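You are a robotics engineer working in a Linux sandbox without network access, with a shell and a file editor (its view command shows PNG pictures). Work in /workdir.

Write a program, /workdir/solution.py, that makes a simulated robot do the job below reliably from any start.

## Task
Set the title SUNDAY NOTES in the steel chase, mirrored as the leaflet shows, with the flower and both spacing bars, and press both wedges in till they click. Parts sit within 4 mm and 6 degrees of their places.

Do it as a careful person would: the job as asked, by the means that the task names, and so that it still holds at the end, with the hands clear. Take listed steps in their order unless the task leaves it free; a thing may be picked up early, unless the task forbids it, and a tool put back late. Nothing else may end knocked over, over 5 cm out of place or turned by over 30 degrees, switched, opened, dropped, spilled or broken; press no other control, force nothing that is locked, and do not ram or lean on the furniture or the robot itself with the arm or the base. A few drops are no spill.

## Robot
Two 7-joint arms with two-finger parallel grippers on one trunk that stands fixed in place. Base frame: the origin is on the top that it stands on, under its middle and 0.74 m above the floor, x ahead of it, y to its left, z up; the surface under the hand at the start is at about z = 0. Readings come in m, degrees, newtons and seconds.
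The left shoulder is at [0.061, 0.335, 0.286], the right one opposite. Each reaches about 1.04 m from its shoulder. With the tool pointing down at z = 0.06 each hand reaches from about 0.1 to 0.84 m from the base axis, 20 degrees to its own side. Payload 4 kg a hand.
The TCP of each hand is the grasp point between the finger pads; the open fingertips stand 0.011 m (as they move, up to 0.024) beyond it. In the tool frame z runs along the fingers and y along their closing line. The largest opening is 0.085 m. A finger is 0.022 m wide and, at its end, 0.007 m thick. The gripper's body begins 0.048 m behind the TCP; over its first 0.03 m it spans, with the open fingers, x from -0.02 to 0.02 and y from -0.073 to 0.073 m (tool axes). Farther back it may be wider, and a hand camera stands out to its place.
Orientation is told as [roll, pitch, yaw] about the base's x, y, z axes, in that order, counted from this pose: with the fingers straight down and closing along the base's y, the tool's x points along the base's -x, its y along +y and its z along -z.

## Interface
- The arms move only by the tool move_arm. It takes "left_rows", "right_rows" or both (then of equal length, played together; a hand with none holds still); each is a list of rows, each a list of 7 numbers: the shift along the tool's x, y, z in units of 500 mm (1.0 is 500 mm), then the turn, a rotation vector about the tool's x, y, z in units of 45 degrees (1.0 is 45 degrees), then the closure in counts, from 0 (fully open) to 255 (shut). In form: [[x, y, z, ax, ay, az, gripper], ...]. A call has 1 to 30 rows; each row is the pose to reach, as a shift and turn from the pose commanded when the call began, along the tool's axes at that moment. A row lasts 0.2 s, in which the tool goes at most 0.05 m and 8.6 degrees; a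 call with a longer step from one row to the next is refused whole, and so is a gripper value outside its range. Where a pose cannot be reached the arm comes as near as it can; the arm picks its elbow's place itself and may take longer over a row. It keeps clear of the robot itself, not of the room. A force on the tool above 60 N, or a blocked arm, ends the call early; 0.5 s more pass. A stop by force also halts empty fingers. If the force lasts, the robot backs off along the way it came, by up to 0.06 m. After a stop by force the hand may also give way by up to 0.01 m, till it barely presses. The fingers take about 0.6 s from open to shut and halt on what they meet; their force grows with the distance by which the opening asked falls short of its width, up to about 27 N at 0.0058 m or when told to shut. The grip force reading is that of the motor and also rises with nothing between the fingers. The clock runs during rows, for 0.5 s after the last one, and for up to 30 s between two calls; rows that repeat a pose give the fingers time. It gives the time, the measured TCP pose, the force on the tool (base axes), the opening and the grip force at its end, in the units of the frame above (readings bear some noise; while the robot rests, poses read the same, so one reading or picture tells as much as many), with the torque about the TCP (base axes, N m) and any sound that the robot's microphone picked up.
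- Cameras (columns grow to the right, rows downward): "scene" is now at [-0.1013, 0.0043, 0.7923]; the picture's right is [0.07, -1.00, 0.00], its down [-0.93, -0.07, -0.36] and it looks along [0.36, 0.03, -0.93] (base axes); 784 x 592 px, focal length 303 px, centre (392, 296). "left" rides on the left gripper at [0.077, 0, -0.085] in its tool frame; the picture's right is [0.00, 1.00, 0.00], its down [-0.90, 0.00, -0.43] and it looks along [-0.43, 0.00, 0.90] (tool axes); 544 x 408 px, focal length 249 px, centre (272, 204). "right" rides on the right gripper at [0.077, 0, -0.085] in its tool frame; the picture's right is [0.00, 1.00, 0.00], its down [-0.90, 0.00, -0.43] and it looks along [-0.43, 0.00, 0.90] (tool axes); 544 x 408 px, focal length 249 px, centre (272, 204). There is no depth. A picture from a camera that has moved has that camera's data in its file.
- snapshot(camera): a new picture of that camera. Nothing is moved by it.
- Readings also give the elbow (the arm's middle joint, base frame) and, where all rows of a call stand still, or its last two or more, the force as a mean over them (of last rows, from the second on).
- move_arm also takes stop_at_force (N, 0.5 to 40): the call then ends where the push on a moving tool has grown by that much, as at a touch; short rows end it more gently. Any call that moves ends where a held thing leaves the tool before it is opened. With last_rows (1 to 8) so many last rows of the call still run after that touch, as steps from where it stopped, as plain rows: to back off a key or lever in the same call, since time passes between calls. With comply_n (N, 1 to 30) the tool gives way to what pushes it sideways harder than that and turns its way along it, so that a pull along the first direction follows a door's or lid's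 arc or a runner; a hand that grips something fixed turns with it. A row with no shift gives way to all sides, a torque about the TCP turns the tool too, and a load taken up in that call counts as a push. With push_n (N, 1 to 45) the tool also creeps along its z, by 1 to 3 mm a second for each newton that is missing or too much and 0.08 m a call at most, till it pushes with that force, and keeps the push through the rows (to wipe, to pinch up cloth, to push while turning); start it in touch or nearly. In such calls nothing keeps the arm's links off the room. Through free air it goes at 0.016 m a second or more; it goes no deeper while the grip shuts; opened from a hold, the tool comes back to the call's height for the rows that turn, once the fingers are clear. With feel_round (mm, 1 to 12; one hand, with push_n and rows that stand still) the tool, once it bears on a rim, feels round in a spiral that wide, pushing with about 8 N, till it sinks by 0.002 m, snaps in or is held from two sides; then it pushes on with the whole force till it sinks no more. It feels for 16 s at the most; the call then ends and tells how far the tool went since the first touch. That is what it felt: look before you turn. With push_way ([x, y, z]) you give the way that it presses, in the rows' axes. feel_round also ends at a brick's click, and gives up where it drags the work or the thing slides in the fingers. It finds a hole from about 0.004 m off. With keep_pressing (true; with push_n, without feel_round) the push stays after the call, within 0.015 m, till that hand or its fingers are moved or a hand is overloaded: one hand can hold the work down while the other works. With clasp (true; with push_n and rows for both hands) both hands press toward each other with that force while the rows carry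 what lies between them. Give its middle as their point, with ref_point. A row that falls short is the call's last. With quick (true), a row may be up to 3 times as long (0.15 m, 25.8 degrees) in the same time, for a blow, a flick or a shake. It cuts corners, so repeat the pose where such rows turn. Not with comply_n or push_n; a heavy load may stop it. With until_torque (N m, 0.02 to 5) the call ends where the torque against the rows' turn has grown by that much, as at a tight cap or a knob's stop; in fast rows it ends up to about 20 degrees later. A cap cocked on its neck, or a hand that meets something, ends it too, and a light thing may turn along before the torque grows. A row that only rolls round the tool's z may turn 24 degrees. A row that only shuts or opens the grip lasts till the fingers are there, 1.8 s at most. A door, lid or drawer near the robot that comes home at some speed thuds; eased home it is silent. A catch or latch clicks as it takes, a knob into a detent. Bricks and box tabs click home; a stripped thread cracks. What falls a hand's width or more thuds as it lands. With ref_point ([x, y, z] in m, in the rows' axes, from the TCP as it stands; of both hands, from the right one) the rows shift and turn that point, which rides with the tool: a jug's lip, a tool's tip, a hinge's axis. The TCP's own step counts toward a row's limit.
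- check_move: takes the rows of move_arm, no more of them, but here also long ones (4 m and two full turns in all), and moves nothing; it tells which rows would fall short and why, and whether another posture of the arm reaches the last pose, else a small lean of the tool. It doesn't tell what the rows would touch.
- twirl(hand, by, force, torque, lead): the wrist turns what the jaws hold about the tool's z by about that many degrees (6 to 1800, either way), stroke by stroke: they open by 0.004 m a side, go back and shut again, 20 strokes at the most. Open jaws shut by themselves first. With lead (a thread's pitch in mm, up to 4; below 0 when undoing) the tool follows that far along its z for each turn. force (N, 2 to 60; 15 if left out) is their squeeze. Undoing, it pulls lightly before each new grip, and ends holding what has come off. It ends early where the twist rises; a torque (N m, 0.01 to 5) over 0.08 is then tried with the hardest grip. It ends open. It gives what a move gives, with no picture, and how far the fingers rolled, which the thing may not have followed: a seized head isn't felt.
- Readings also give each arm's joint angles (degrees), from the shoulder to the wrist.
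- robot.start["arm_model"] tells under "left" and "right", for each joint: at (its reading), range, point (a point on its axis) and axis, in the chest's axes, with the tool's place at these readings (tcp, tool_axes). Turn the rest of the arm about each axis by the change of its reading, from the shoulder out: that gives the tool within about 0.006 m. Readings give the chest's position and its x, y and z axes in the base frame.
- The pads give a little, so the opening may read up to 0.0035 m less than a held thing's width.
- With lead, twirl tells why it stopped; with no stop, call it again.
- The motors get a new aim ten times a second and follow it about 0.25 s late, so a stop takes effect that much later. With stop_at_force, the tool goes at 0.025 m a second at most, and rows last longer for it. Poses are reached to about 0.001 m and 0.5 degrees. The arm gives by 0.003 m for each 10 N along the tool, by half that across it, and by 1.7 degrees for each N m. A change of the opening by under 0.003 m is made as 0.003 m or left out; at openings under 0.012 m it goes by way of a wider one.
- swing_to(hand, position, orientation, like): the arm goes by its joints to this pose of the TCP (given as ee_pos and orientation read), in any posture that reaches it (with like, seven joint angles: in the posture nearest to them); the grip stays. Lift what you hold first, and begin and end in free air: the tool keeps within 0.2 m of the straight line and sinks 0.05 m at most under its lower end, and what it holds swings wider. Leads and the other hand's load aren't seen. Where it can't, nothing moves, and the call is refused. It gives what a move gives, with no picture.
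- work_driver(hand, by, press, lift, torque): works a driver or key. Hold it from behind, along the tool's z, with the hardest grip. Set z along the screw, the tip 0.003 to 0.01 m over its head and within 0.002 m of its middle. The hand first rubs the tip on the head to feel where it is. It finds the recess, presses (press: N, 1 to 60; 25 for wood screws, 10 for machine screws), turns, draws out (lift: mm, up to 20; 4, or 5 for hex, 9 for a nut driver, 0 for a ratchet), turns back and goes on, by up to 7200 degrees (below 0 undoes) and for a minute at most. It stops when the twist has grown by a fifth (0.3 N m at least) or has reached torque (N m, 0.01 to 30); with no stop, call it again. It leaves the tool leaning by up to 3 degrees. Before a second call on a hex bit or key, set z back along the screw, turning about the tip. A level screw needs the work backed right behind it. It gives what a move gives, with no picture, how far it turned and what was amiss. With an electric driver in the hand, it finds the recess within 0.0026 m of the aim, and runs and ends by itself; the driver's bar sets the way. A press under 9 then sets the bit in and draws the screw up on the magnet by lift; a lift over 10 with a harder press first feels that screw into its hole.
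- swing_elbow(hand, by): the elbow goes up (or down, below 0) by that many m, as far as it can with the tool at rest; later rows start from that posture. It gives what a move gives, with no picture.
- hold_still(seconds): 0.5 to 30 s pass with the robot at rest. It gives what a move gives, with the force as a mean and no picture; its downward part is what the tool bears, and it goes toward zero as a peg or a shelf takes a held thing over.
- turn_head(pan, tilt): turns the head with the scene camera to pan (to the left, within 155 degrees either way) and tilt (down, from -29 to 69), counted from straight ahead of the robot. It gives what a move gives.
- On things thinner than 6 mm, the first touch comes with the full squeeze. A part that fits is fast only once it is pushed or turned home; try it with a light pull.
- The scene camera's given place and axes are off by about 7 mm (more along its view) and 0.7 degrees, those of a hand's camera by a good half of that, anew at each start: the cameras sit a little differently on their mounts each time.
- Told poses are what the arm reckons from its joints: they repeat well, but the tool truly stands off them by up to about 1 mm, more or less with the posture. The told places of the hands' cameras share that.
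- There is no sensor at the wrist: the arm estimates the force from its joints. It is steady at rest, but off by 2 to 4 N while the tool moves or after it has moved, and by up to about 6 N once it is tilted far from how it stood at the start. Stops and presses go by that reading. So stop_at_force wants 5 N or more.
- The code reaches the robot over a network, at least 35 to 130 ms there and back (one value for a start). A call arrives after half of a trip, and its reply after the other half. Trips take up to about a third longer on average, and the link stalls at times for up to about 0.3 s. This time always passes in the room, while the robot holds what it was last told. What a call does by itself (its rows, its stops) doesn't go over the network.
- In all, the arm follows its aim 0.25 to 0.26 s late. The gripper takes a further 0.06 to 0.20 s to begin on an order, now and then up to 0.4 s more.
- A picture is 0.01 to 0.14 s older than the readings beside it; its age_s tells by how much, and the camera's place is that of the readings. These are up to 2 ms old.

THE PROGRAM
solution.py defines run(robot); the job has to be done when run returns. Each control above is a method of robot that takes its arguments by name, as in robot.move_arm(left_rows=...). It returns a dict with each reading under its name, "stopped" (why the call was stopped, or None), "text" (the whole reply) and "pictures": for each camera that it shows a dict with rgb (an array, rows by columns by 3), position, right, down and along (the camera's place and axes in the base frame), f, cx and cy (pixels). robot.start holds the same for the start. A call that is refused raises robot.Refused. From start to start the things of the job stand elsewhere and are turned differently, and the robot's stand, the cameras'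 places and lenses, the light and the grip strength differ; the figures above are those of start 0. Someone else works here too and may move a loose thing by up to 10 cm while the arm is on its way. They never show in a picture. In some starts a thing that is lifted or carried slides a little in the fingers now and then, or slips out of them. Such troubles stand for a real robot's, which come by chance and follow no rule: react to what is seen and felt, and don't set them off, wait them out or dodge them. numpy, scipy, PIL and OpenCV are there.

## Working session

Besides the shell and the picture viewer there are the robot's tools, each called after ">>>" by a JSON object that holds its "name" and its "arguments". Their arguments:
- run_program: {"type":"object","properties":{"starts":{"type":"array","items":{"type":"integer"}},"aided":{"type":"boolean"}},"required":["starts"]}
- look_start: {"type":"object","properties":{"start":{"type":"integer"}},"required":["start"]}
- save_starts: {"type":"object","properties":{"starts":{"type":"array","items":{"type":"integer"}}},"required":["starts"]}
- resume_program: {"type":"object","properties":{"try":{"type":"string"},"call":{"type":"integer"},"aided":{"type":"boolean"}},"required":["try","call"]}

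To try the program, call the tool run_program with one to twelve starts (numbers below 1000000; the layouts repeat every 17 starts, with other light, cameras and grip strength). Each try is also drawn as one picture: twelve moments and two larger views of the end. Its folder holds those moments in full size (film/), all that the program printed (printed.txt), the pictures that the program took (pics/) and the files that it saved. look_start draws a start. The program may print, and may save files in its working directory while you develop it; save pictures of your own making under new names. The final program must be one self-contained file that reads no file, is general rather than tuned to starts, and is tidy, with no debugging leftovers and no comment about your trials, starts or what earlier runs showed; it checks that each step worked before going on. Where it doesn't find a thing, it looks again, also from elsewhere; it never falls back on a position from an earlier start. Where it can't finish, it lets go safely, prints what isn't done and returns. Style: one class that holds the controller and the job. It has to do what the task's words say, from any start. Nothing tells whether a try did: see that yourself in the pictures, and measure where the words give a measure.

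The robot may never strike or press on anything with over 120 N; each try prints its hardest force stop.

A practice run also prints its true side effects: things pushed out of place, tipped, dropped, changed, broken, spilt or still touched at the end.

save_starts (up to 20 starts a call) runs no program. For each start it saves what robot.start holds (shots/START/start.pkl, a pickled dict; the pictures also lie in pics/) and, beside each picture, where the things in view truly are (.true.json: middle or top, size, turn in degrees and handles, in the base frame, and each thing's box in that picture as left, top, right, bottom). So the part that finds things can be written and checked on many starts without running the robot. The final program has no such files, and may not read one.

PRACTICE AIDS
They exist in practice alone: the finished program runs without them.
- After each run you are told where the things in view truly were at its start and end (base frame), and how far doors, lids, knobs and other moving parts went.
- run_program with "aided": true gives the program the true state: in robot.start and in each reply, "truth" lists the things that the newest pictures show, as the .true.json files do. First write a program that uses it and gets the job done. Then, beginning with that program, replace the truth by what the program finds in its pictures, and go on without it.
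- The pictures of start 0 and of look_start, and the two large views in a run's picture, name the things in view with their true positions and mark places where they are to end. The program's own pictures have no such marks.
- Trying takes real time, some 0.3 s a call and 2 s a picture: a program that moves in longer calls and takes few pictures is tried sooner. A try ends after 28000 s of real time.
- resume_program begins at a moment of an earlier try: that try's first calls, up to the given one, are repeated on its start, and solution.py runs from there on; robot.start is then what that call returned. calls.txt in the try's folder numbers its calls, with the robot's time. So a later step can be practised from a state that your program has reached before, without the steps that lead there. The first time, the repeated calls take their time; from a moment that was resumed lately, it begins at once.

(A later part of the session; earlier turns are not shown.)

>>> {"name": "run_program", "arguments": {"starts": [1003,1004,1005,1006,1007,1008,1009,1010,1011,1012,1013,1014], "aided": false}}

```text
start 1003: the program ran to its end; ended at 819 s after 567 calls; force stops 0; side effects: none; picture: runs/049_start1003/film.png
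truly, at the start (base frame, m): letter s block middle [0.333, -0.353, 0.009], turned 76.0 degrees; letter u block middle [0.505, 0.194, 0.012], turned -69.0 degrees; letter n block middle [0.365, -0.081, 0.012], turned -123.0 degrees; letter d block middle [0.448, 0.206, 0.012], turned 96.0 degrees; letter a block middle [0.17, 0.143, 0.012], turned -103.0 degrees; letter y block middle [0.49, -0.057, 0.012], turned -158.0 degrees; spacing bar middle [0.291, 0.188, 0.007], turned -163.0 degrees; letter n block middle [0.512, 0.429, 0.012], turned 119.0 degrees; letter o block middle [0.115, -0.162, 0.012], turned 104.0 degrees; letter t block middle [0.336, -0.196, 0.017], turned 7.0 degrees; letter e block middle [0.468, 0.356, 0.012], turned 88.0 degrees; letter s block middle [0.331, 0.351, 0.017], turned -56.0 degrees; flower block middle [0.256, -0.306, 0.017], turned 19.0 degrees; spacing bar middle [0.474, -0.215, 0.007], turned 132.0 degrees; locking wedge middle [0.188, 0.016, 0.009], turned -130.0 degrees; locking wedge middle [0.517, 0.294, 0.009], turned 154.0 degrees
truly, at the end (base frame, m): letter s block middle [0.29, 0.072, 0.016], turned -90.0 degrees; letter u block middle [0.34, 0.003, 0.016], turned -90.0 degrees; letter n block middle [0.34, 0.028, 0.016], turned -90.0 degrees; letter d block middle [0.34, 0.051, 0.016], turned -90.0 degrees; letter a block middle [0.34, 0.074, 0.016], turned -90.0 degrees; letter y block middle [0.34, 0.097, 0.016], turned -90.0 degrees; spacing bar middle [0.315, 0.05, 0.011], turned -90.0 degrees; letter n block middle [0.29, -0.015, 0.016], turned -90.0 degrees; letter o block middle [0.29, 0.009, 0.016], turned 90.0 degrees; letter t block middle [0.29, 0.032, 0.016], turned -90.0 degrees; letter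 e block middle [0.29, 0.053, 0.016], turned -90.0 degrees; letter s block middle [0.34, -0.018, 0.016], turned -90.0 degrees; flower block middle [0.29, 0.094, 0.016], turned 90.0 degrees; spacing bar middle [0.264, 0.05, 0.011], turned 90.0 degrees; locking wedge middle [0.339, 0.118, 0.021], turned -90.0 degrees; locking wedge middle [0.289, 0.118, 0.021], turned -90.0 degrees
Trouble: the S is not in the right hand
Trouble: stopped in row 7 (left hand): the held thing left the tool; the commanded pose is now the measured one
The title is set, and both wedges have clicked.

start 1004: the program ran to its end; ended at 776 s after 579 calls; force stops 0; side effects: none; picture: runs/049_start1004/film.png
truly, at the start (base frame, m): letter s block middle [0.264, -0.196, 0.012], turned 20.0 degrees; letter u block middle [0.225, 0.171, 0.012], turned -74.0 degrees; letter n block middle [0.144, -0.181, 0.012], turned -118.0 degrees; letter d block middle [0.534, 0.401, 0.012], turned 100.0 degrees; letter a block middle [0.397, 0.183, 0.012], turned 122.0 degrees; letter y block middle [0.274, -0.288, 0.012], turned -33.0 degrees; spacing bar middle [0.462, 0.305, 0.007], turned -133.0 degrees; letter n block middle [0.149, 0.01, 0.012], turned 65.0 degrees; letter o block middle [0.312, -0.077, 0.014], turned 30.0 degrees; letter t block middle [0.435, 0.067, 0.012], turned 9.0 degrees; letter e block middle [0.325, 0.446, 0.014], turned -144.0 degrees; letter s block middle [0.152, 0.244, 0.012], turned -128.0 degrees; flower block middle [0.309, -0.353, 0.012], turned -7.0 degrees; spacing bar middle [0.45, -0.049, 0.007], turned 128.0 degrees; locking wedge middle [0.41, 0.126, 0.009], turned -76.0 degrees; locking wedge middle [0.488, 0.145, 0.009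], turned 40.0 degrees
truly, at the end (base frame, m): letter s block middle [0.34, -0.018, 0.016], turned -90.0 degrees; letter u block middle [0.34, 0.003, 0.016], turned -90.0 degrees; letter n block middle [0.29, -0.015, 0.016], turned -90.0 degrees; letter d block middle [0.34, 0.051, 0.016], turned -90.0 degrees; letter a block middle [0.34, 0.073, 0.016], turned -90.0 degrees; letter y block middle [0.34, 0.096, 0.016], turned -90.0 degrees; spacing bar middle [0.315, 0.05, 0.011], turned -90.0 degrees; letter n block middle [0.34, 0.027, 0.016], turned -90.0 degrees; letter o block middle [0.29, 0.01, 0.016], turned 90.0 degrees; letter t block middle [0.29, 0.033, 0.016], turned -90.0 degrees; letter e block middle [0.289, 0.054, 0.016], turned -90.0 degrees; letter s block middle [0.289, 0.073, 0.016], turned 90.0 degrees; flower block middle [0.289, 0.095, 0.016], turned 90.0 degrees; spacing bar middle [0.264, 0.05, 0.011], turned -90.0 degrees; locking wedge middle [0.339, 0.118, 0.021], turned 90.0 degrees; locking wedge middle [0.289, 0.118, 0.021], turned 90.0 degrees
Trouble: stopped in row 20 (right hand): the held thing left the tool; the commanded pose is now the measured one
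Trouble: the D does not sit in its place
The title is set, and both wedges have clicked.

start 1005: the program ran to its end; ended at 834 s after 581 calls; force stops 0; side effects: none; picture: runs/049_start1005/film.png
truly, at the start (base frame, m): letter s block middle [0.214, 0.122, 0.017], turned -32.0 degrees; letter u block middle [0.25, 0.657, 0.017], turned -172.0 degrees; letter n block middle [0.33, -0.041, 0.017], turned -145.0 degrees; letter d block middle [0.237, 0.453, 0.015], turned -126.0 degrees; letter a block middle [0.36, 0.558, 0.017], turned -109.0 degrees; letter y block middle [0.066, 0.134, 0.012], turned -114.0 degrees; spacing bar middle [0.016, 0.625, 0.007], turned -102.0 degrees; letter n block middle [0.431, 0.582, 0.012], turned -97.0 degrees; letter o block middle [0.185, -0.021, 0.017], turned 96.0 degrees; letter t block middle [0.321, 0.14, 0.015], turned 167.0 degrees; letter e block middle [0.44, 0.36, 0.012], turned -94.0 degrees; flower block middle [0.275, -0.176, 0.012], turned 25.0 degrees; spacing bar middle [0.392, 0.077, 0.007], turned -102.0 degrees; locking wedge middle [0.38, 0.264, 0.009], turned 47.0 degrees; locking wedge middle [0.108, 0.224, 0.009], turned 127.0 degrees; type board middle [0.255, 0.025, 0.003], turned -90.0 degrees
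truly, at the end (base frame, m): letter s block middle [0.29, 0.232, 0.016], turned -90.0 degrees; letter u block middle [0.29, 0.253, 0.016], turned -90.0 degrees; letter n block middle [0.239, 0.235, 0.016], turned -90.0 degrees; letter d block middle [0.289, 0.3, 0.016], turned -90.0 degrees; letter a block middle [0.289, 0.323, 0.016], turned -90.0 degrees; letter y block middle [0.289, 0.346, 0.016], turned -90.0 degrees; spacing bar middle [0.214, 0.3, 0.011], turned 90.0 degrees; letter n block middle [0.289, 0.277, 0.016], turned -90.0 degrees; letter o block middle [0.239, 0.259, 0.016], turned 90.0 degrees; letter t block middle [0.239, 0.282, 0.016], turned -90.0 degrees; letter e block middle [0.239, 0.303, 0.016], turned -90.0 degrees; letter s block middle [0.239, 0.322, 0.016], turned 90.0 degrees; flower block middle [0.239, 0.345, 0.016], turned -90.0 degrees; spacing bar middle [0.264, 0.3, 0.011], turned -90.0 degrees; locking wedge middle [0.239, 0.368, 0.021], turned 90.0 degrees; locking wedge middle [0.289, 0.368, 0.021], turned 90.0 degrees
The title is set, and both wedges have clicked.

start 1006: the program ran to its end; ended at 782 s after 535 calls; force stops 0; side effects: none; picture: runs/049_start1006/film.png
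truly, at the start (base frame, m): letter s block middle [0.5, -0.325, 0.012], turned -124.0 degrees; letter u block middle [0.168, 0.219, 0.015], turned 79.0 degrees; letter d block middle [0.171, 0.114, 0.012], turned -81.0 degrees; letter a block middle [0.341, 0.07, 0.012], turned 69.0 degrees; letter y block middle [0.289, -0.232, 0.017], turned -58.0 degrees; spacing bar middle [0.454, 0.316, 0.007], turned 61.0 degrees; letter n block middle [0.459, -0.005, 0.012], turned -130.0 degrees; letter o block middle [0.464, -0.445, 0.012], turned -134.0 degrees; letter t block middle [0.327, -0.009, 0.016], turned -25.0 degrees; letter e block middle [0.416, 0.054, 0.012], turned 50.0 degrees; letter s block middle [0.494, 0.189, 0.012], turned 41.0 degrees; flower block middle [0.394, -0.401, 0.015], turned 99.0 degrees; spacing bar middle [0.459, -0.142, 0.007], turned -58.0 degrees; locking wedge middle [0.442, 0.115, 0.009], turned 79.0 degrees; locking wedge middle [0.198, -0.211, 0.009], turned -103.0 degrees; type board middle [0.305, -0.325, 0.003], turned -90.0 degrees
truly, at the end (base frame, m): letter s block middle [0.29, -0.027, 0.016], turned -90.0 degrees; letter u block middle [0.34, -0.096, 0.016], turned -90.0 degrees; letter n block middle [0.29, -0.114, 0.016], turned -90.0 degrees; letter d block middle [0.34, -0.049, 0.016], turned -90.0 degrees; letter a block middle [0.34, -0.027, 0.016], turned -90.0 degrees; letter y block middle [0.34, -0.003, 0.016], turned -90.0 degrees; spacing bar middle [0.265, -0.05, 0.011], turned -90.0 degrees; letter n block middle [0.34, -0.073, 0.016], turned -90.0 degrees; letter o block middle [0.29, -0.09, 0.016], turned -90.0 degrees; letter t block middle [0.29, -0.067, 0.016], turned -90.0 degrees; letter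 e block middle [0.29, -0.046, 0.016], turned -90.0 degrees; letter s block middle [0.34, -0.117, 0.016], turned 90.0 degrees; flower block middle [0.29, -0.004, 0.016], turned 90.0 degrees; spacing bar middle [0.315, -0.05, 0.011], turned -90.0 degrees; locking wedge middle [0.289, 0.018, 0.021], turned -90.0 degrees; locking wedge middle [0.339, 0.018, 0.021], turned -90.0 degrees
The title is set, and both wedges have clicked.

start 1007: the program ran to its end; ended at 734 s after 504 calls; force stops 0; side effects: none; picture: runs/049_start1007/film.png
truly, at the start (base frame, m): letter s block middle [0.04, 0.109, 0.012], turned 32.0 degrees; letter u block middle [0.552, -0.065, 0.012], turned -77.0 degrees; letter n block middle [0.204, 0.02, 0.017], turned -73.0 degrees; letter d block middle [0.912, 0.028, 0.014], turned -61.0 degrees; letter a block middle [0.728, -0.07, 0.012], turned -80.0 degrees; letter y block middle [0.186, -0.068, 0.012], turned 46.0 degrees; spacing bar middle [0.658, 0.248, 0.007], turned 170.0 degrees; letter n block middle [0.813, 0.024, 0.017], turned -166.0 degrees; letter o block middle [0.361, -0.12, 0.012], turned 91.0 degrees; letter t block middle [0.545, -0.147, 0.012], turned 17.0 degrees; letter e block middle [0.745, 0.094, 0.017], turned -132.0 degrees; letter s block middle [0.87, -0.111, 0.012], turned -97.0 degrees; flower block middle [0.106, 0.025, 0.015], turned 114.0 degrees; spacing bar middle [0.359, -0.066, 0.007], turned 5.0 degrees; locking wedge middle [0.198, -0.131, 0.009], turned -134.0 degrees; locking wedge middle [0.616, 0.166, 0.009], turned -36.0 degrees
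truly, at the end (base frame, m): letter s block middle [0.523, 0.061, 0.016], turned 0.0 degrees; letter u block middle [0.453, 0.01, 0.016], turned 180.0 degrees; letter n block middle [0.477, 0.01, 0.016], turned 180.0 degrees; letter d block middle [0.5, 0.01, 0.016], turned 180.0 degrees; letter a block middle [0.522, 0.01, 0.016], turned 180.0 degrees; letter y block middle [0.546, 0.01, 0.016], turned 180.0 degrees; spacing bar middle [0.5, 0.086, 0.011], turned -180.0 degrees; letter n block middle [0.436, 0.06, 0.016], turned 180.0 degrees; letter o block middle [0.459, 0.06, 0.016], turned 180.0 degrees; letter t block middle [0.482, 0.06, 0.016], turned 180.0 degrees; letter e block middle [0.503, 0.06, 0.016], turned 180.0 degrees; letter s block middle [0.432, 0.01, 0.016], turned 0.0 degrees; flower block middle [0.545, 0.061, 0.016], turned 180.0 degrees; spacing bar middle [0.5, 0.035, 0.011], turned 0.0 degrees; locking wedge middle [0.568, 0.061, 0.021], turned 180.0 degrees; locking wedge middle [0.568, 0.011, 0.021], turned 0.0 degrees
The title is set, and both wedges have clicked.

start 1008: the program ran to its end; ended at 895 s after 602 calls; force stops 0; side effects: none; picture: runs/049_start1008/film.png
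truly, at the start (base frame, m): letter s block middle [0.304, -0.089, 0.012], turned -135.0 degrees; letter u block middle [0.911, -0.065, 0.012], turned 60.0 degrees; letter n block middle [0.578, 0.047, 0.016], turned 98.0 degrees; letter d block middle [0.709, 0.169, 0.012], turned -137.0 degrees; letter a block middle [0.646, 0.162, 0.012], turned 92.0 degrees; letter y block middle [0.503, -0.093, 0.012], turned 108.0 degrees; spacing bar middle [0.907, -0.127, 0.007], turned -174.0 degrees; letter n block middle [0.727, 0.292, 0.012], turned -43.0 degrees; letter o block middle [0.451, -0.08, 0.012], turned -161.0 degrees; letter t block middle [0.436, 0.236, 0.012], turned 148.0 degrees; letter e block middle [0.893, 0.021, 0.017], turned 109.0 degrees; letter s block middle [1.016, 0.064, 0.012], turned 89.0 degrees; flower block middle [0.248, 0.12, 0.017], turned 37.0 degrees; spacing bar middle [0.163, -0.073, 0.007], turned 58.0 degrees; locking wedge middle [0.366, -0.143, 0.009], turned 128.0 degrees; locking wedge middle [0.65, -0.083, 0.009], turned 99.0 degrees
truly, at the end (base frame, m): letter s block middle [0.533, 0.01, 0.016], turned 180.0 degrees; letter u block middle [0.554, 0.01, 0.016], turned 180.0 degrees; letter n block middle [0.577, 0.01, 0.016], turned 180.0 degrees; letter d block middle [0.601, 0.01, 0.016], turned 180.0 degrees; letter a block middle [0.623, 0.01, 0.016], turned 180.0 degrees; letter y block middle [0.646, 0.01, 0.016], turned 180.0 degrees; spacing bar middle [0.6, 0.035, 0.011], turned 0.0 degrees; letter n block middle [0.536, 0.06, 0.016], turned 180.0 degrees; letter o block middle [0.56, 0.06, 0.016], turned 180.0 degrees; letter t block middle [0.582, 0.06, 0.016], turned -180.0 degrees; letter e block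 middle [0.604, 0.06, 0.016], turned 180.0 degrees; letter s block middle [0.623, 0.06, 0.016], turned -180.0 degrees; flower block middle [0.646, 0.06, 0.016], turned 0.0 degrees; spacing bar middle [0.6, 0.086, 0.011], turned 180.0 degrees; locking wedge middle [0.668, 0.061, 0.021], turned -180.0 degrees; locking wedge middle [0.668, 0.011, 0.021], turned 0.0 degrees
The title is set, and both wedges have clicked.

start 1009: the program ran to its end; ended at 1016 s after 707 calls; force stops 0; side effects: none; picture: runs/049_start1009/film.png
truly, at the start (base frame, m): letter s block middle [0.137, 0.055, 0.012], turned -140.0 degrees; letter u block middle [0.194, 0.253, 0.012], turned 152.0 degrees; letter n block middle [0.169, -0.21, 0.012], turned -96.0 degrees; letter y block middle [0.58, -0.149, 0.012], turned 9.0 degrees; spacing bar middle [0.52, 0.448, 0.007], turned -129.0 degrees; letter n block middle [0.262, 0.358, 0.017], turned 108.0 degrees; letter o block middle [0.318, -0.135, 0.017], turned -45.0 degrees; letter t block middle [0.136, 0.123, 0.012], turned 155.0 degrees; letter e block middle [0.299, 0.159, 0.016], turned 113.0 degrees; letter s block middle [0.186, 0.317, 0.012], turned 63.0 degrees; flower block middle [0.152, -0.125, 0.012], turned -64.0 degrees; spacing bar middle [0.433, -0.254, 0.007], turned -114.0 degrees; locking wedge middle [0.429, 0.101, 0.009], turned -176.0 degrees; locking wedge middle [0.405, 0.212, 0.009], turned 96.0 degrees; type board middle [0.305, -0.125, 0.003], turned -90.0 degrees; leaflet middle [0.609, 0.116, 0.133], turned -103.0 degrees
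truly, at the end (base frame, m): letter s block middle [0.29, 0.173, 0.016], turned 90.0 degrees; letter u block middle [0.34, 0.104, 0.016], turned -90.0 degrees; letter n block middle [0.289, 0.086, 0.016], turned -90.0 degrees; letter d block middle [0.34, 0.151, 0.016], turned -90.0 degrees; letter a block middle [0.34, 0.173, 0.016], turned -90.0 degrees; letter y block middle [0.34, 0.197, 0.016], turned -90.0 degrees; spacing bar middle [0.315, 0.15, 0.011], turned -90.0 degrees; letter n block middle [0.34, 0.128, 0.016], turned -90.0 degrees; letter o block middle [0.289, 0.11, 0.016], turned -90.0 degrees; letter t block middle [0.29, 0.132, 0.016], turned -90.0 degrees; letter e block middle [0.29, 0.154, 0.016], turned -90.0 degrees; letter s block middle [0.34, 0.082, 0.016], turned -90.0 degrees; flower block middle [0.289, 0.195, 0.016], turned -90.0 degrees; spacing bar middle [0.264, 0.15, 0.011], turned -90.0 degrees; locking wedge middle [0.289, 0.218, 0.021], turned 90.0 degrees; locking wedge middle [0.339, 0.218, 0.021], turned -90.0 degrees
Trouble: stopped in row 8 (left hand): the held thing left the tool; the commanded pose is now the measured one
Trouble: stopped in row 15 (right hand): the held thing left the tool; the commanded pose is now the measured one
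Trouble: stopped in row 12 (right hand): the held thing left the tool; the commanded pose is now the measured one
The title is set, and both wedges have clicked.

start 1010: the program ran to its end; ended at 803 s after 575 calls; force stops 0; side effects: none; picture: runs/049_start1010/film.png
truly, at the start (base frame, m): letter s block middle [0.215, -0.091, 0.012], turned 85.0 degrees; letter u block middle [0.484, -0.053, 0.012], turned -82.0 degrees; letter n block middle [0.038, 0.13, 0.012], turned 36.0 degrees; letter d block middle [0.712, 0.233, 0.012], turned 7.0 degrees; letter a block middle [0.944, 0.031, 0.012], turned 152.0 degrees; letter y block middle [0.221, -0.143, 0.012], turned -95.0 degrees; spacing bar middle [0.843, -0.178, 0.007], turned -61.0 degrees; letter n block middle [0.668, -0.085, 0.015], turned -148.0 degrees; letter o block middle [0.101, -0.071, 0.012], turned -64.0 degrees; letter t block middle [0.537, 0.022, 0.016], turned 37.0 degrees; letter e block middle [0.719, 0.083, 0.017], turned 111.0 degrees; letter s block middle [0.776, 0.046, 0.017], turned 112.0 degrees; flower block middle [0.252, 0.207, 0.012], turned -111.0 degrees; spacing bar middle [0.374, -0.067, 0.007], turned 72.0 degrees; locking wedge middle [0.567, -0.097, 0.009], turned -56.0 degrees; locking wedge middle [0.471, 0.21, 0.009], turned 122.0 degrees
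truly, at the end (base frame, m): letter s block middle [0.432, 0.01, 0.016], turned -180.0 degrees; letter u block middle [0.453, 0.01, 0.016], turned -180.0 degrees; letter n block middle [0.435, 0.06, 0.016], turned -180.0 degrees; letter d block middle [0.5, 0.01, 0.016], turned -180.0 degrees; letter a block middle [0.523, 0.01, 0.016], turned -180.0 degrees; letter y block middle [0.547, 0.01, 0.016], turned 180.0 degrees; spacing bar middle [0.5, 0.086, 0.011], turned 180.0 degrees; letter n block middle [0.477, 0.01, 0.016], turned -180.0 degrees; letter o block middle [0.459, 0.06, 0.016], turned 0.0 degrees; letter t block middle [0.482, 0.06, 0.016], turned -180.0 degrees; letter e block middle [0.503, 0.06, 0.016], turned -180.0 degrees; letter s block middle [0.522, 0.06, 0.016], turned 0.0 degrees; flower block middle [0.545, 0.06, 0.016], turned 0.0 degrees; spacing bar middle [0.5, 0.035, 0.011], turned 0.0 degrees; locking wedge middle [0.568, 0.011, 0.021], turned 0.0 degrees; locking wedge middle [0.568, 0.061, 0.021], turned 0.0 degrees
The title is set, and both wedges have clicked.

start 1011: the program ran to its end; ended at 784 s after 558 calls; force stops 0; side effects: none; picture: runs/049_start1011/film.png
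truly, at the start (base frame, m): letter s block middle [0.164, -0.047, 0.012], turned 82.0 degrees; letter u block middle [0.429, 0.102, 0.012], turned 83.0 degrees; letter n block middle [0.25, 0.004, 0.016], turned -22.0 degrees; letter d block middle [0.223, 0.487, 0.015], turned -77.0 degrees; letter a block middle [0.325, 0.176, 0.012], turned -96.0 degrees; letter y block middle [0.464, -0.067, 0.012], turned -25.0 degrees; spacing bar middle [0.525, 0.368, 0.007], turned 125.0 degrees; letter n block middle [0.312, 0.279, 0.015], turned -136.0 degrees; letter o block middle [0.403, -0.105, 0.012], turned 42.0 degrees; letter t block middle [0.387, -0.049, 0.012], turned -28.0 degrees; letter e block middle [0.423, 0.173, 0.012], turned -133.0 degrees; letter s block middle [0.161, 0.326, 0.015], turned 168.0 degrees; flower block middle [0.101, -0.115, 0.012], turned -137.0 degrees; spacing bar middle [0.449, -0.256, 0.007], turned 114.0 degrees; locking wedge middle [0.371, 0.038, 0.009], turned 18.0 degrees; locking wedge middle [0.103, 0.065, 0.009], turned 41.0 degrees
truly, at the end (base frame, m): letter s block middle [0.29, -0.018, 0.016], turned -90.0 degrees; letter u block middle [0.29, 0.003, 0.016], turned -90.0 degrees; letter n block middle [0.29, 0.027, 0.016], turned -90.0 degrees; letter d block middle [0.29, 0.051, 0.016], turned -90.0 degrees; letter a block middle [0.29, 0.073, 0.016], turned -90.0 degrees; letter y block middle [0.29, 0.097, 0.016], turned -90.0 degrees; spacing bar middle [0.214, 0.05, 0.011], turned 90.0 degrees; letter n block middle [0.24, -0.014, 0.016], turned -90.0 degrees; letter o block middle [0.24, 0.01, 0.016], turned 90.0 degrees; letter t block middle [0.24, 0.032, 0.016], turned -90.0 degrees; letter e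 block middle [0.239, 0.054, 0.016], turned -90.0 degrees; letter s block middle [0.239, 0.073, 0.016], turned 90.0 degrees; flower block middle [0.239, 0.095, 0.016], turned -90.0 degrees; spacing bar middle [0.265, 0.05, 0.011], turned -90.0 degrees; locking wedge middle [0.289, 0.118, 0.021], turned 90.0 degrees; locking wedge middle [0.239, 0.118, 0.021], turned 90.0 degrees
Trouble: the arm fell short
Trouble: the arm fell short
The title is set, and both wedges have clicked.

start 1012: the program ran to its end; ended at 727 s after 530 calls; force stops 0; side effects: none; picture: runs/049_start1012/film.png
truly, at the start (base frame, m): letter s block middle [0.238, -0.361, 0.017], turned 5.0 degrees; letter u block middle [0.305, -0.041, 0.016], turned 49.0 degrees; letter n block middle [0.229, -0.189, 0.012], turned -111.0 degrees; letter d block middle [0.196, 0.051, 0.012], turned -126.0 degrees; letter a block middle [0.297, 0.156, 0.017], turned 99.0 degrees; letter y block middle [0.445, -0.19, 0.012], turned 90.0 degrees; spacing bar middle [0.239, 0.366, 0.007], turned -167.0 degrees; letter n block middle [0.476, 0.257, 0.012], turned -86.0 degrees; letter o block middle [0.496, -0.052, 0.012], turned 13.0 degrees; letter t block middle [0.408, -0.09, 0.012], turned -4.0 degrees; letter e block middle [0.44, -0.031, 0.012], turned -126.0 degrees; letter s block middle [0.176, -0.106, 0.012], turned -13.0 degrees; flower block middle [0.497, -0.231, 0.012], turned -59.0 degrees; spacing bar middle [0.539, -0.33, 0.007], turned 135.0 degrees; locking wedge middle [0.114, 0.0, 0.009], turned 26.0 degrees; locking wedge middle [0.452, 0.078, 0.009], turned 179.0 degrees
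truly, at the end (base frame, m): letter s block middle [0.29, -0.027, 0.016], turned 90.0 degrees; letter u block middle [0.34, -0.097, 0.016], turned -90.0 degrees; letter n block middle [0.34, -0.073, 0.016], turned -90.0 degrees; letter d block middle [0.34, -0.049, 0.016], turned -90.0 degrees; letter a block middle [0.34, -0.027, 0.016], turned -90.0 degrees; letter y block middle [0.34, -0.004, 0.016], turned -90.0 degrees; spacing bar middle [0.264, -0.05, 0.011], turned 90.0 degrees; letter n block middle [0.29, -0.115, 0.016], turned -90.0 degrees; letter o block middle [0.29, -0.091, 0.016], turned -90.0 degrees; letter t block middle [0.29, -0.068, 0.016], turned -90.0 degrees; letter e block middle [0.29, -0.047, 0.016], turned -90.0 degrees; letter s block middle [0.34, -0.118, 0.016], turned 90.0 degrees; flower block middle [0.289, -0.004, 0.016], turned 90.0 degrees; spacing bar middle [0.315, -0.05, 0.011], turned 90.0 degrees; locking wedge middle [0.289, 0.018, 0.021], turned -90.0 degrees; locking wedge middle [0.339, 0.018, 0.021], turned 90.0 degrees
The title is set, and both wedges have clicked.

start 1013: the program ran to its end; ended at 683 s after 503 calls; force stops 0; side effects: none; picture: runs/049_start1013/film.png
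truly, at the start (base frame, m): letter s block middle [0.149, -0.142, 0.012], turned -26.0 degrees; letter u block middle [0.118, 0.257, 0.012], turned 32.0 degrees; letter n block middle [0.174, 0.077, 0.012], turned -7.0 degrees; letter d block middle [0.476, 0.138, 0.012], turned 57.0 degrees; letter a block middle [0.39, 0.379, 0.016], turned 138.0 degrees; letter y block middle [0.432, -0.136, 0.012], turned -82.0 degrees; spacing bar middle [0.416, 0.245, 0.007], turned -87.0 degrees; letter n block middle [0.423, 0.102, 0.012], turned 173.0 degrees; letter o block middle [0.294, -0.335, 0.017], turned -89.0 degrees; letter t block middle [0.5, -0.138, 0.012], turned -66.0 degrees; letter e block middle [0.32, 0.357, 0.017], turned 127.0 degrees; letter s block middle [0.354, -0.118, 0.012], turned 36.0 degrees; flower block middle [0.173, -0.015, 0.012], turned 84.0 degrees; spacing bar middle [0.522, -0.267, 0.007], turned 140.0 degrees; locking wedge middle [0.519, 0.277, 0.009], turned -144.0 degrees; locking wedge middle [0.443, 0.019, 0.009], turned -18.0 degrees
truly, at the end (base frame, m): letter s block middle [0.29, 0.023, 0.016], turned 90.0 degrees; letter u block middle [0.34, -0.047, 0.016], turned -90.0 degrees; letter n block middle [0.34, -0.023, 0.016], turned -90.0 degrees; letter d block middle [0.34, 0.0, 0.016], turned -90.0 degrees; letter a block middle [0.34, 0.023, 0.016], turned -90.0 degrees; letter y block middle [0.34, 0.047, 0.016], turned -90.0 degrees; spacing bar middle [0.315, 0.0, 0.011], turned 90.0 degrees; letter n block middle [0.29, -0.065, 0.016], turned -90.0 degrees; letter o block middle [0.29, -0.041, 0.016], turned 90.0 degrees; letter t block middle [0.29, -0.018, 0.016], turned -90.0 degrees; letter e block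 middle [0.29, 0.004, 0.016], turned -90.0 degrees; letter s block middle [0.34, -0.068, 0.016], turned 90.0 degrees; flower block middle [0.289, 0.046, 0.016], turned 90.0 degrees; spacing bar middle [0.264, 0.0, 0.011], turned 90.0 degrees; locking wedge middle [0.339, 0.068, 0.021], turned -90.0 degrees; locking wedge middle [0.289, 0.068, 0.021], turned -90.0 degrees
The title is set, and both wedges have clicked.

start 1014: the program ran to its end; ended at 779 s after 547 calls; force stops 0; side effects: none; picture: runs/049_start1014/film.png
truly, at the start (base frame, m): letter s block middle [0.479, -0.058, 0.012], turned 136.0 degrees; letter u block middle [0.083, 0.205, 0.012], turned -23.0 degrees; letter n block middle [0.026, -0.162, 0.012], turned -42.0 degrees; letter d block middle [0.306, 0.424, 0.017], turned 113.0 degrees; letter a block middle [0.213, 0.38, 0.017], turned 5.0 degrees; letter y block middle [0.189, -0.034, 0.017], turned 87.0 degrees; spacing bar middle [0.26, 0.291, 0.007], turned 178.0 degrees; letter n block middle [0.403, 0.503, 0.012], turned -47.0 degrees; letter o block middle [0.139, 0.025, 0.012], turned 28.0 degrees; letter t block middle [0.24, 0.11, 0.016], turned 167.0 degrees; letter s block middle [0.119, 0.141, 0.012], turned 104.0 degrees; flower block middle [0.403, -0.026, 0.012], turned 2.0 degrees; spacing bar middle [0.33, -0.304, 0.007], turned -9.0 degrees; locking wedge middle [0.385, -0.166, 0.009], turned 31.0 degrees; locking wedge middle [0.076, 0.089, 0.009], turned 9.0 degrees; leaflet middle [0.6, 0.218, 0.133], turned -90.0 degrees
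truly, at the end (base frame, m): letter s block middle [0.29, 0.082, 0.016], turned 90.0 degrees; letter u block middle [0.29, 0.103, 0.016], turned -90.0 degrees; letter n block middle [0.24, 0.085, 0.016], turned -90.0 degrees; letter d block middle [0.29, 0.15, 0.016], turned -90.0 degrees; letter a block middle [0.29, 0.173, 0.016], turned -90.0 degrees; letter y block middle [0.29, 0.196, 0.016], turned -90.0 degrees; spacing bar middle [0.265, 0.15, 0.011], turned -90.0 degrees; letter n block middle [0.29, 0.127, 0.016], turned -90.0 degrees; letter o block middle [0.24, 0.109, 0.016], turned 90.0 degrees; letter t block middle [0.24, 0.132, 0.016], turned -90.0 degrees; letter e block middle [0.24, 0.153, 0.016], turned -90.0 degrees; letter s block middle [0.239, 0.172, 0.016], turned 90.0 degrees; flower block middle [0.24, 0.194, 0.016], turned 90.0 degrees; spacing bar middle [0.214, 0.15, 0.011], turned 90.0 degrees; locking wedge middle [0.239, 0.218, 0.021], turned 90.0 degrees; locking wedge middle [0.289, 0.218, 0.021], turned -90.0 degrees
The title is set, and both wedges have clicked.
```

View /workdir/runs/049_start1009/film.png

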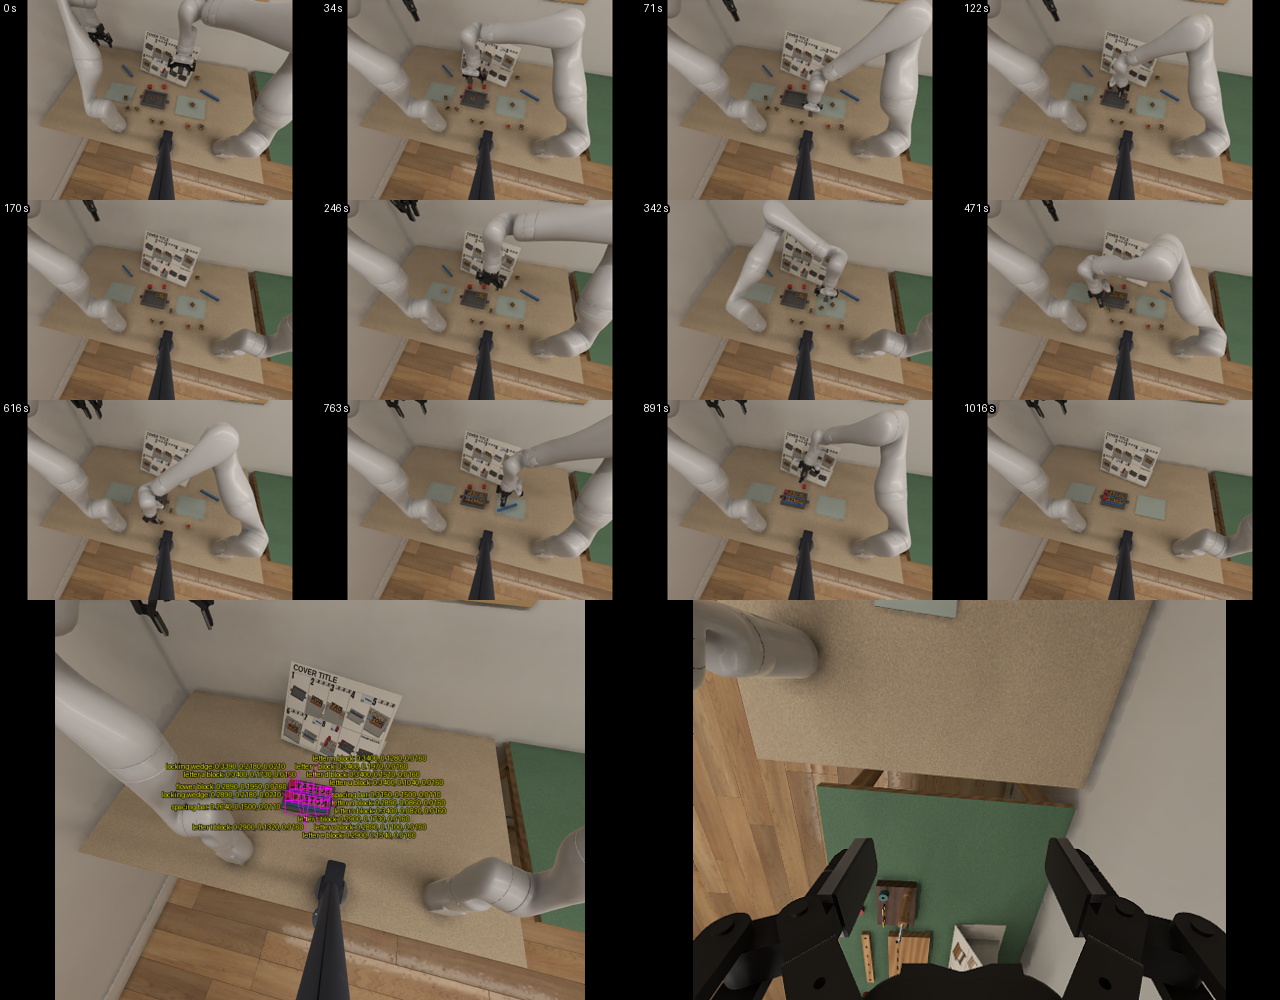

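```bash
cd /workdir && ls runs/049_start1011 runs/049_start1011/film | head -40; grep -n -B14 -A3 'TROUBLE' runs/048_start178/trace.txt | cut -c1-200 | head -70; echo; grep -n -B10 -A3 'TROUBLE' runs/048_start179/trace.txt | cut -c1-200 | head -30
```

```text
runs/049_start1011:
calls.txt
film
film.png
pics
printed.txt
solution.py

runs/049_start1011/film:
00_0s.png
01_34s.png
02_59s.png
03_95s.png
04_142s.png
05_193s.png
06_242s.png
07_342s.png
08_476s.png
09_622s.png
10_701s.png
11_784s.png
111- 429   v56 chase [-0.6  1.2 -0.3] 0.03
112- 439   let go [-1.1  0.   0.2] [-0.3  0.3  0.3] force [-2.9 -0.3 -1.1]
113- 440   v57 sits T True [-1.4 -0.   0.4] [0.5 0.2 0.3] 0.91 0.84
114- 444 take E right [-121.2  169.    10.3] SET lean 10 cost 0.6
115- 444   v58: wedge wedge * E S bar?
116- 450   taken True v59 [423.6 173.1  13. ] tilt 0.0 width 31.9
117- 455   v60 load moved [ 0.   0.  -0.7] [-0.1 -1.3  0.2]
118- 455   v60 chase [-0.5  1.3 -0.2] 0.05
119- 463   let go [-0.9 -0.1  1. ] [-0.1  0.2 -0. ] force [-2.   0.8 -0.8]
120- 463   v61 sits E True [-1.3 -0.1  0.1] [ 0.6 -0.5  0.2] 0.9 0.79
121- 477   swing  right 12 s
122- 478 take S right [-276.1  -97.5   11.7] SET lean 20 cost 1.4
123- 478   v62: wedge wedge * S bar?
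124-     short: [ 7.7 -0.6 -2.7] [ 95.4  59.   39.6  62.9 -42.7  65.6 -68.6] [ 2.9  0.1 -1.1] [('right hand out of reach, approached as far as the arm can', "row 3 (row 3: the arm would meet the robot
125: 480 TROUBLE RuntimeError: the arm fell short ['advance', 'take', 'take', 'go']
126- 481 examine S [-275.9  -93.9   13.7] 1
127- 489   v64: wedge wedge * S bar?
128- 494 take S right [-275.8  -97.3   11.9] SET lean 20 cost 2.1
129- 494   v65: wedge wedge * S bar? block?
130-     short: [ 7.9  1.8 -2.4] [ 92.2  60.9  35.4  55.6 -37.4  70.8 -73.6] [3.3 1.  0. ] [('right hand out of reach, approached as far as the arm can', 'row 4 (row 4: the arm would meet the other ar
131: 498 TROUBLE RuntimeError: the arm fell short ['advance', 'take', 'take', 'go']
132- 498 examine block [ -13.2 -137.9   13.4] 0
133- 504   v67: wedge wedge * S? bar?
134- 504 examine S [-275.5  -93.9   12.7] 2

120- 399 take S left [310.9 -66.4  14. ] SET lean 0 cost 0.8
121- 399   v62: wedge * S bar? wedge
122- 405   taken True v63 [ 237.4 -361.7   17.1] tilt 0.0 width 32.0
123- 411   v64 load moved [-0.6 -0.1 -0.7] [ 0.   0.7 -0.1]
124- 411   v64 chase [ 0.2  0.8 -0.2] 0.14
125- 419   let go [-1.  -0.3  0.6] [ 0.   0.2 -0.2] force [-1.3 -2.7 -0.3]
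126- 420   v65 sits S True [-1.5 -0.8 -0.2] [-0.1 -0.6  2.4] 0.94 0.83
127- 424 take * left [179.4 193.2   9.6] SET lean 0 cost 0.8
128- 424   v66: wedge * bar? wedge
129-     short: [-14.3  13.9 -20.8] [ 55.1  79.7  -6.1   2.1   9.6 101.8   3.9] [-0.8 -2.9 -0.1] [('left hand out of reach, approached as far as the arm can', 'row 2 (row 2: joint 4 at its end (1 is a
130: 426 TROUBLE RuntimeError: the arm fell short ['advance', 'take', 'take', 'go']
131- 432   swing  left 6 s
132- 436 take * right [177.6 193.1   7.9] SET lean 10 cost 1.5
133- 436   v67: wedge * bar? wedge
```

```bash
cd /workdir && ls runs/049_start1009/pics | tail -6; tail -5 runs/049_start1009/calls.txt | cut -c1-220; cat runs/049_start1009/printed.txt; cat > dev/t60.py <<'E'
import sys,glob,json,cv2,numpy as np
tiles=[]
for r in sorted(glob.glob(f'/workdir/runs/{sys.argv[1]}_*')):
    fs=sorted(f for f in glob.glob(r+'/pics/*.png')+glob.glob(r+'/pics/*.jpg') if 'scene' not in f)
    im=cv2.imread(fs[-1]); b,g,rr=[im[...,i].astype(float)+5 for i in range(3)]
    m=(np.log(b/rr)>0.35)&(b>40)
    n,lab,st,c=cv2.connectedComponentsWithStats(m.astype(np.uint8)); k=np.argsort(-st[1:,4])[:2]+1
    cx,cy=c[k].mean(0)
    t=cv2.getRectSubPix(im,(330,300),(float(cx),float(cy))); t=cv2.resize(t,(440,400),interpolation=cv2.INTER_CUBIC)
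    t=np.clip(t*(120/np.median(t)),0,255).astype(np.uint8)
    cv2.putText(t,r.split('start')[-1],(5,22),0,0.8,(0,255,255),2); tiles.append(t)
while len(tiles)%4: tiles.append(tiles[0]*0)
cv2.imwrite('/workdir/dev/m1.png',np.vstack([np.hstack(tiles[i:i+4]) for i in range(0,len(tiles),4)]))
E
python dev/t60.py 049
```

```text
739_right.json
739_right.png
748_right.json
748_right.png
761_right.json
761_right.png
703 1008.8 s move_arm
704 1008.9 s snapshot
705 1010.9 s move_arm
706 1013.6 s swing_to
707 1016.0 s swing_to
Trouble: stopped in row 8 (left hand): the held thing left the tool; the commanded pose is now the measured one
Trouble: stopped in row 15 (right hand): the held thing left the tool; the commanded pose is now the measured one
Trouble: stopped in row 12 (right hand): the held thing left the tool; the commanded pose is now the measured one
The title is set, and both wedges have clicked.
```

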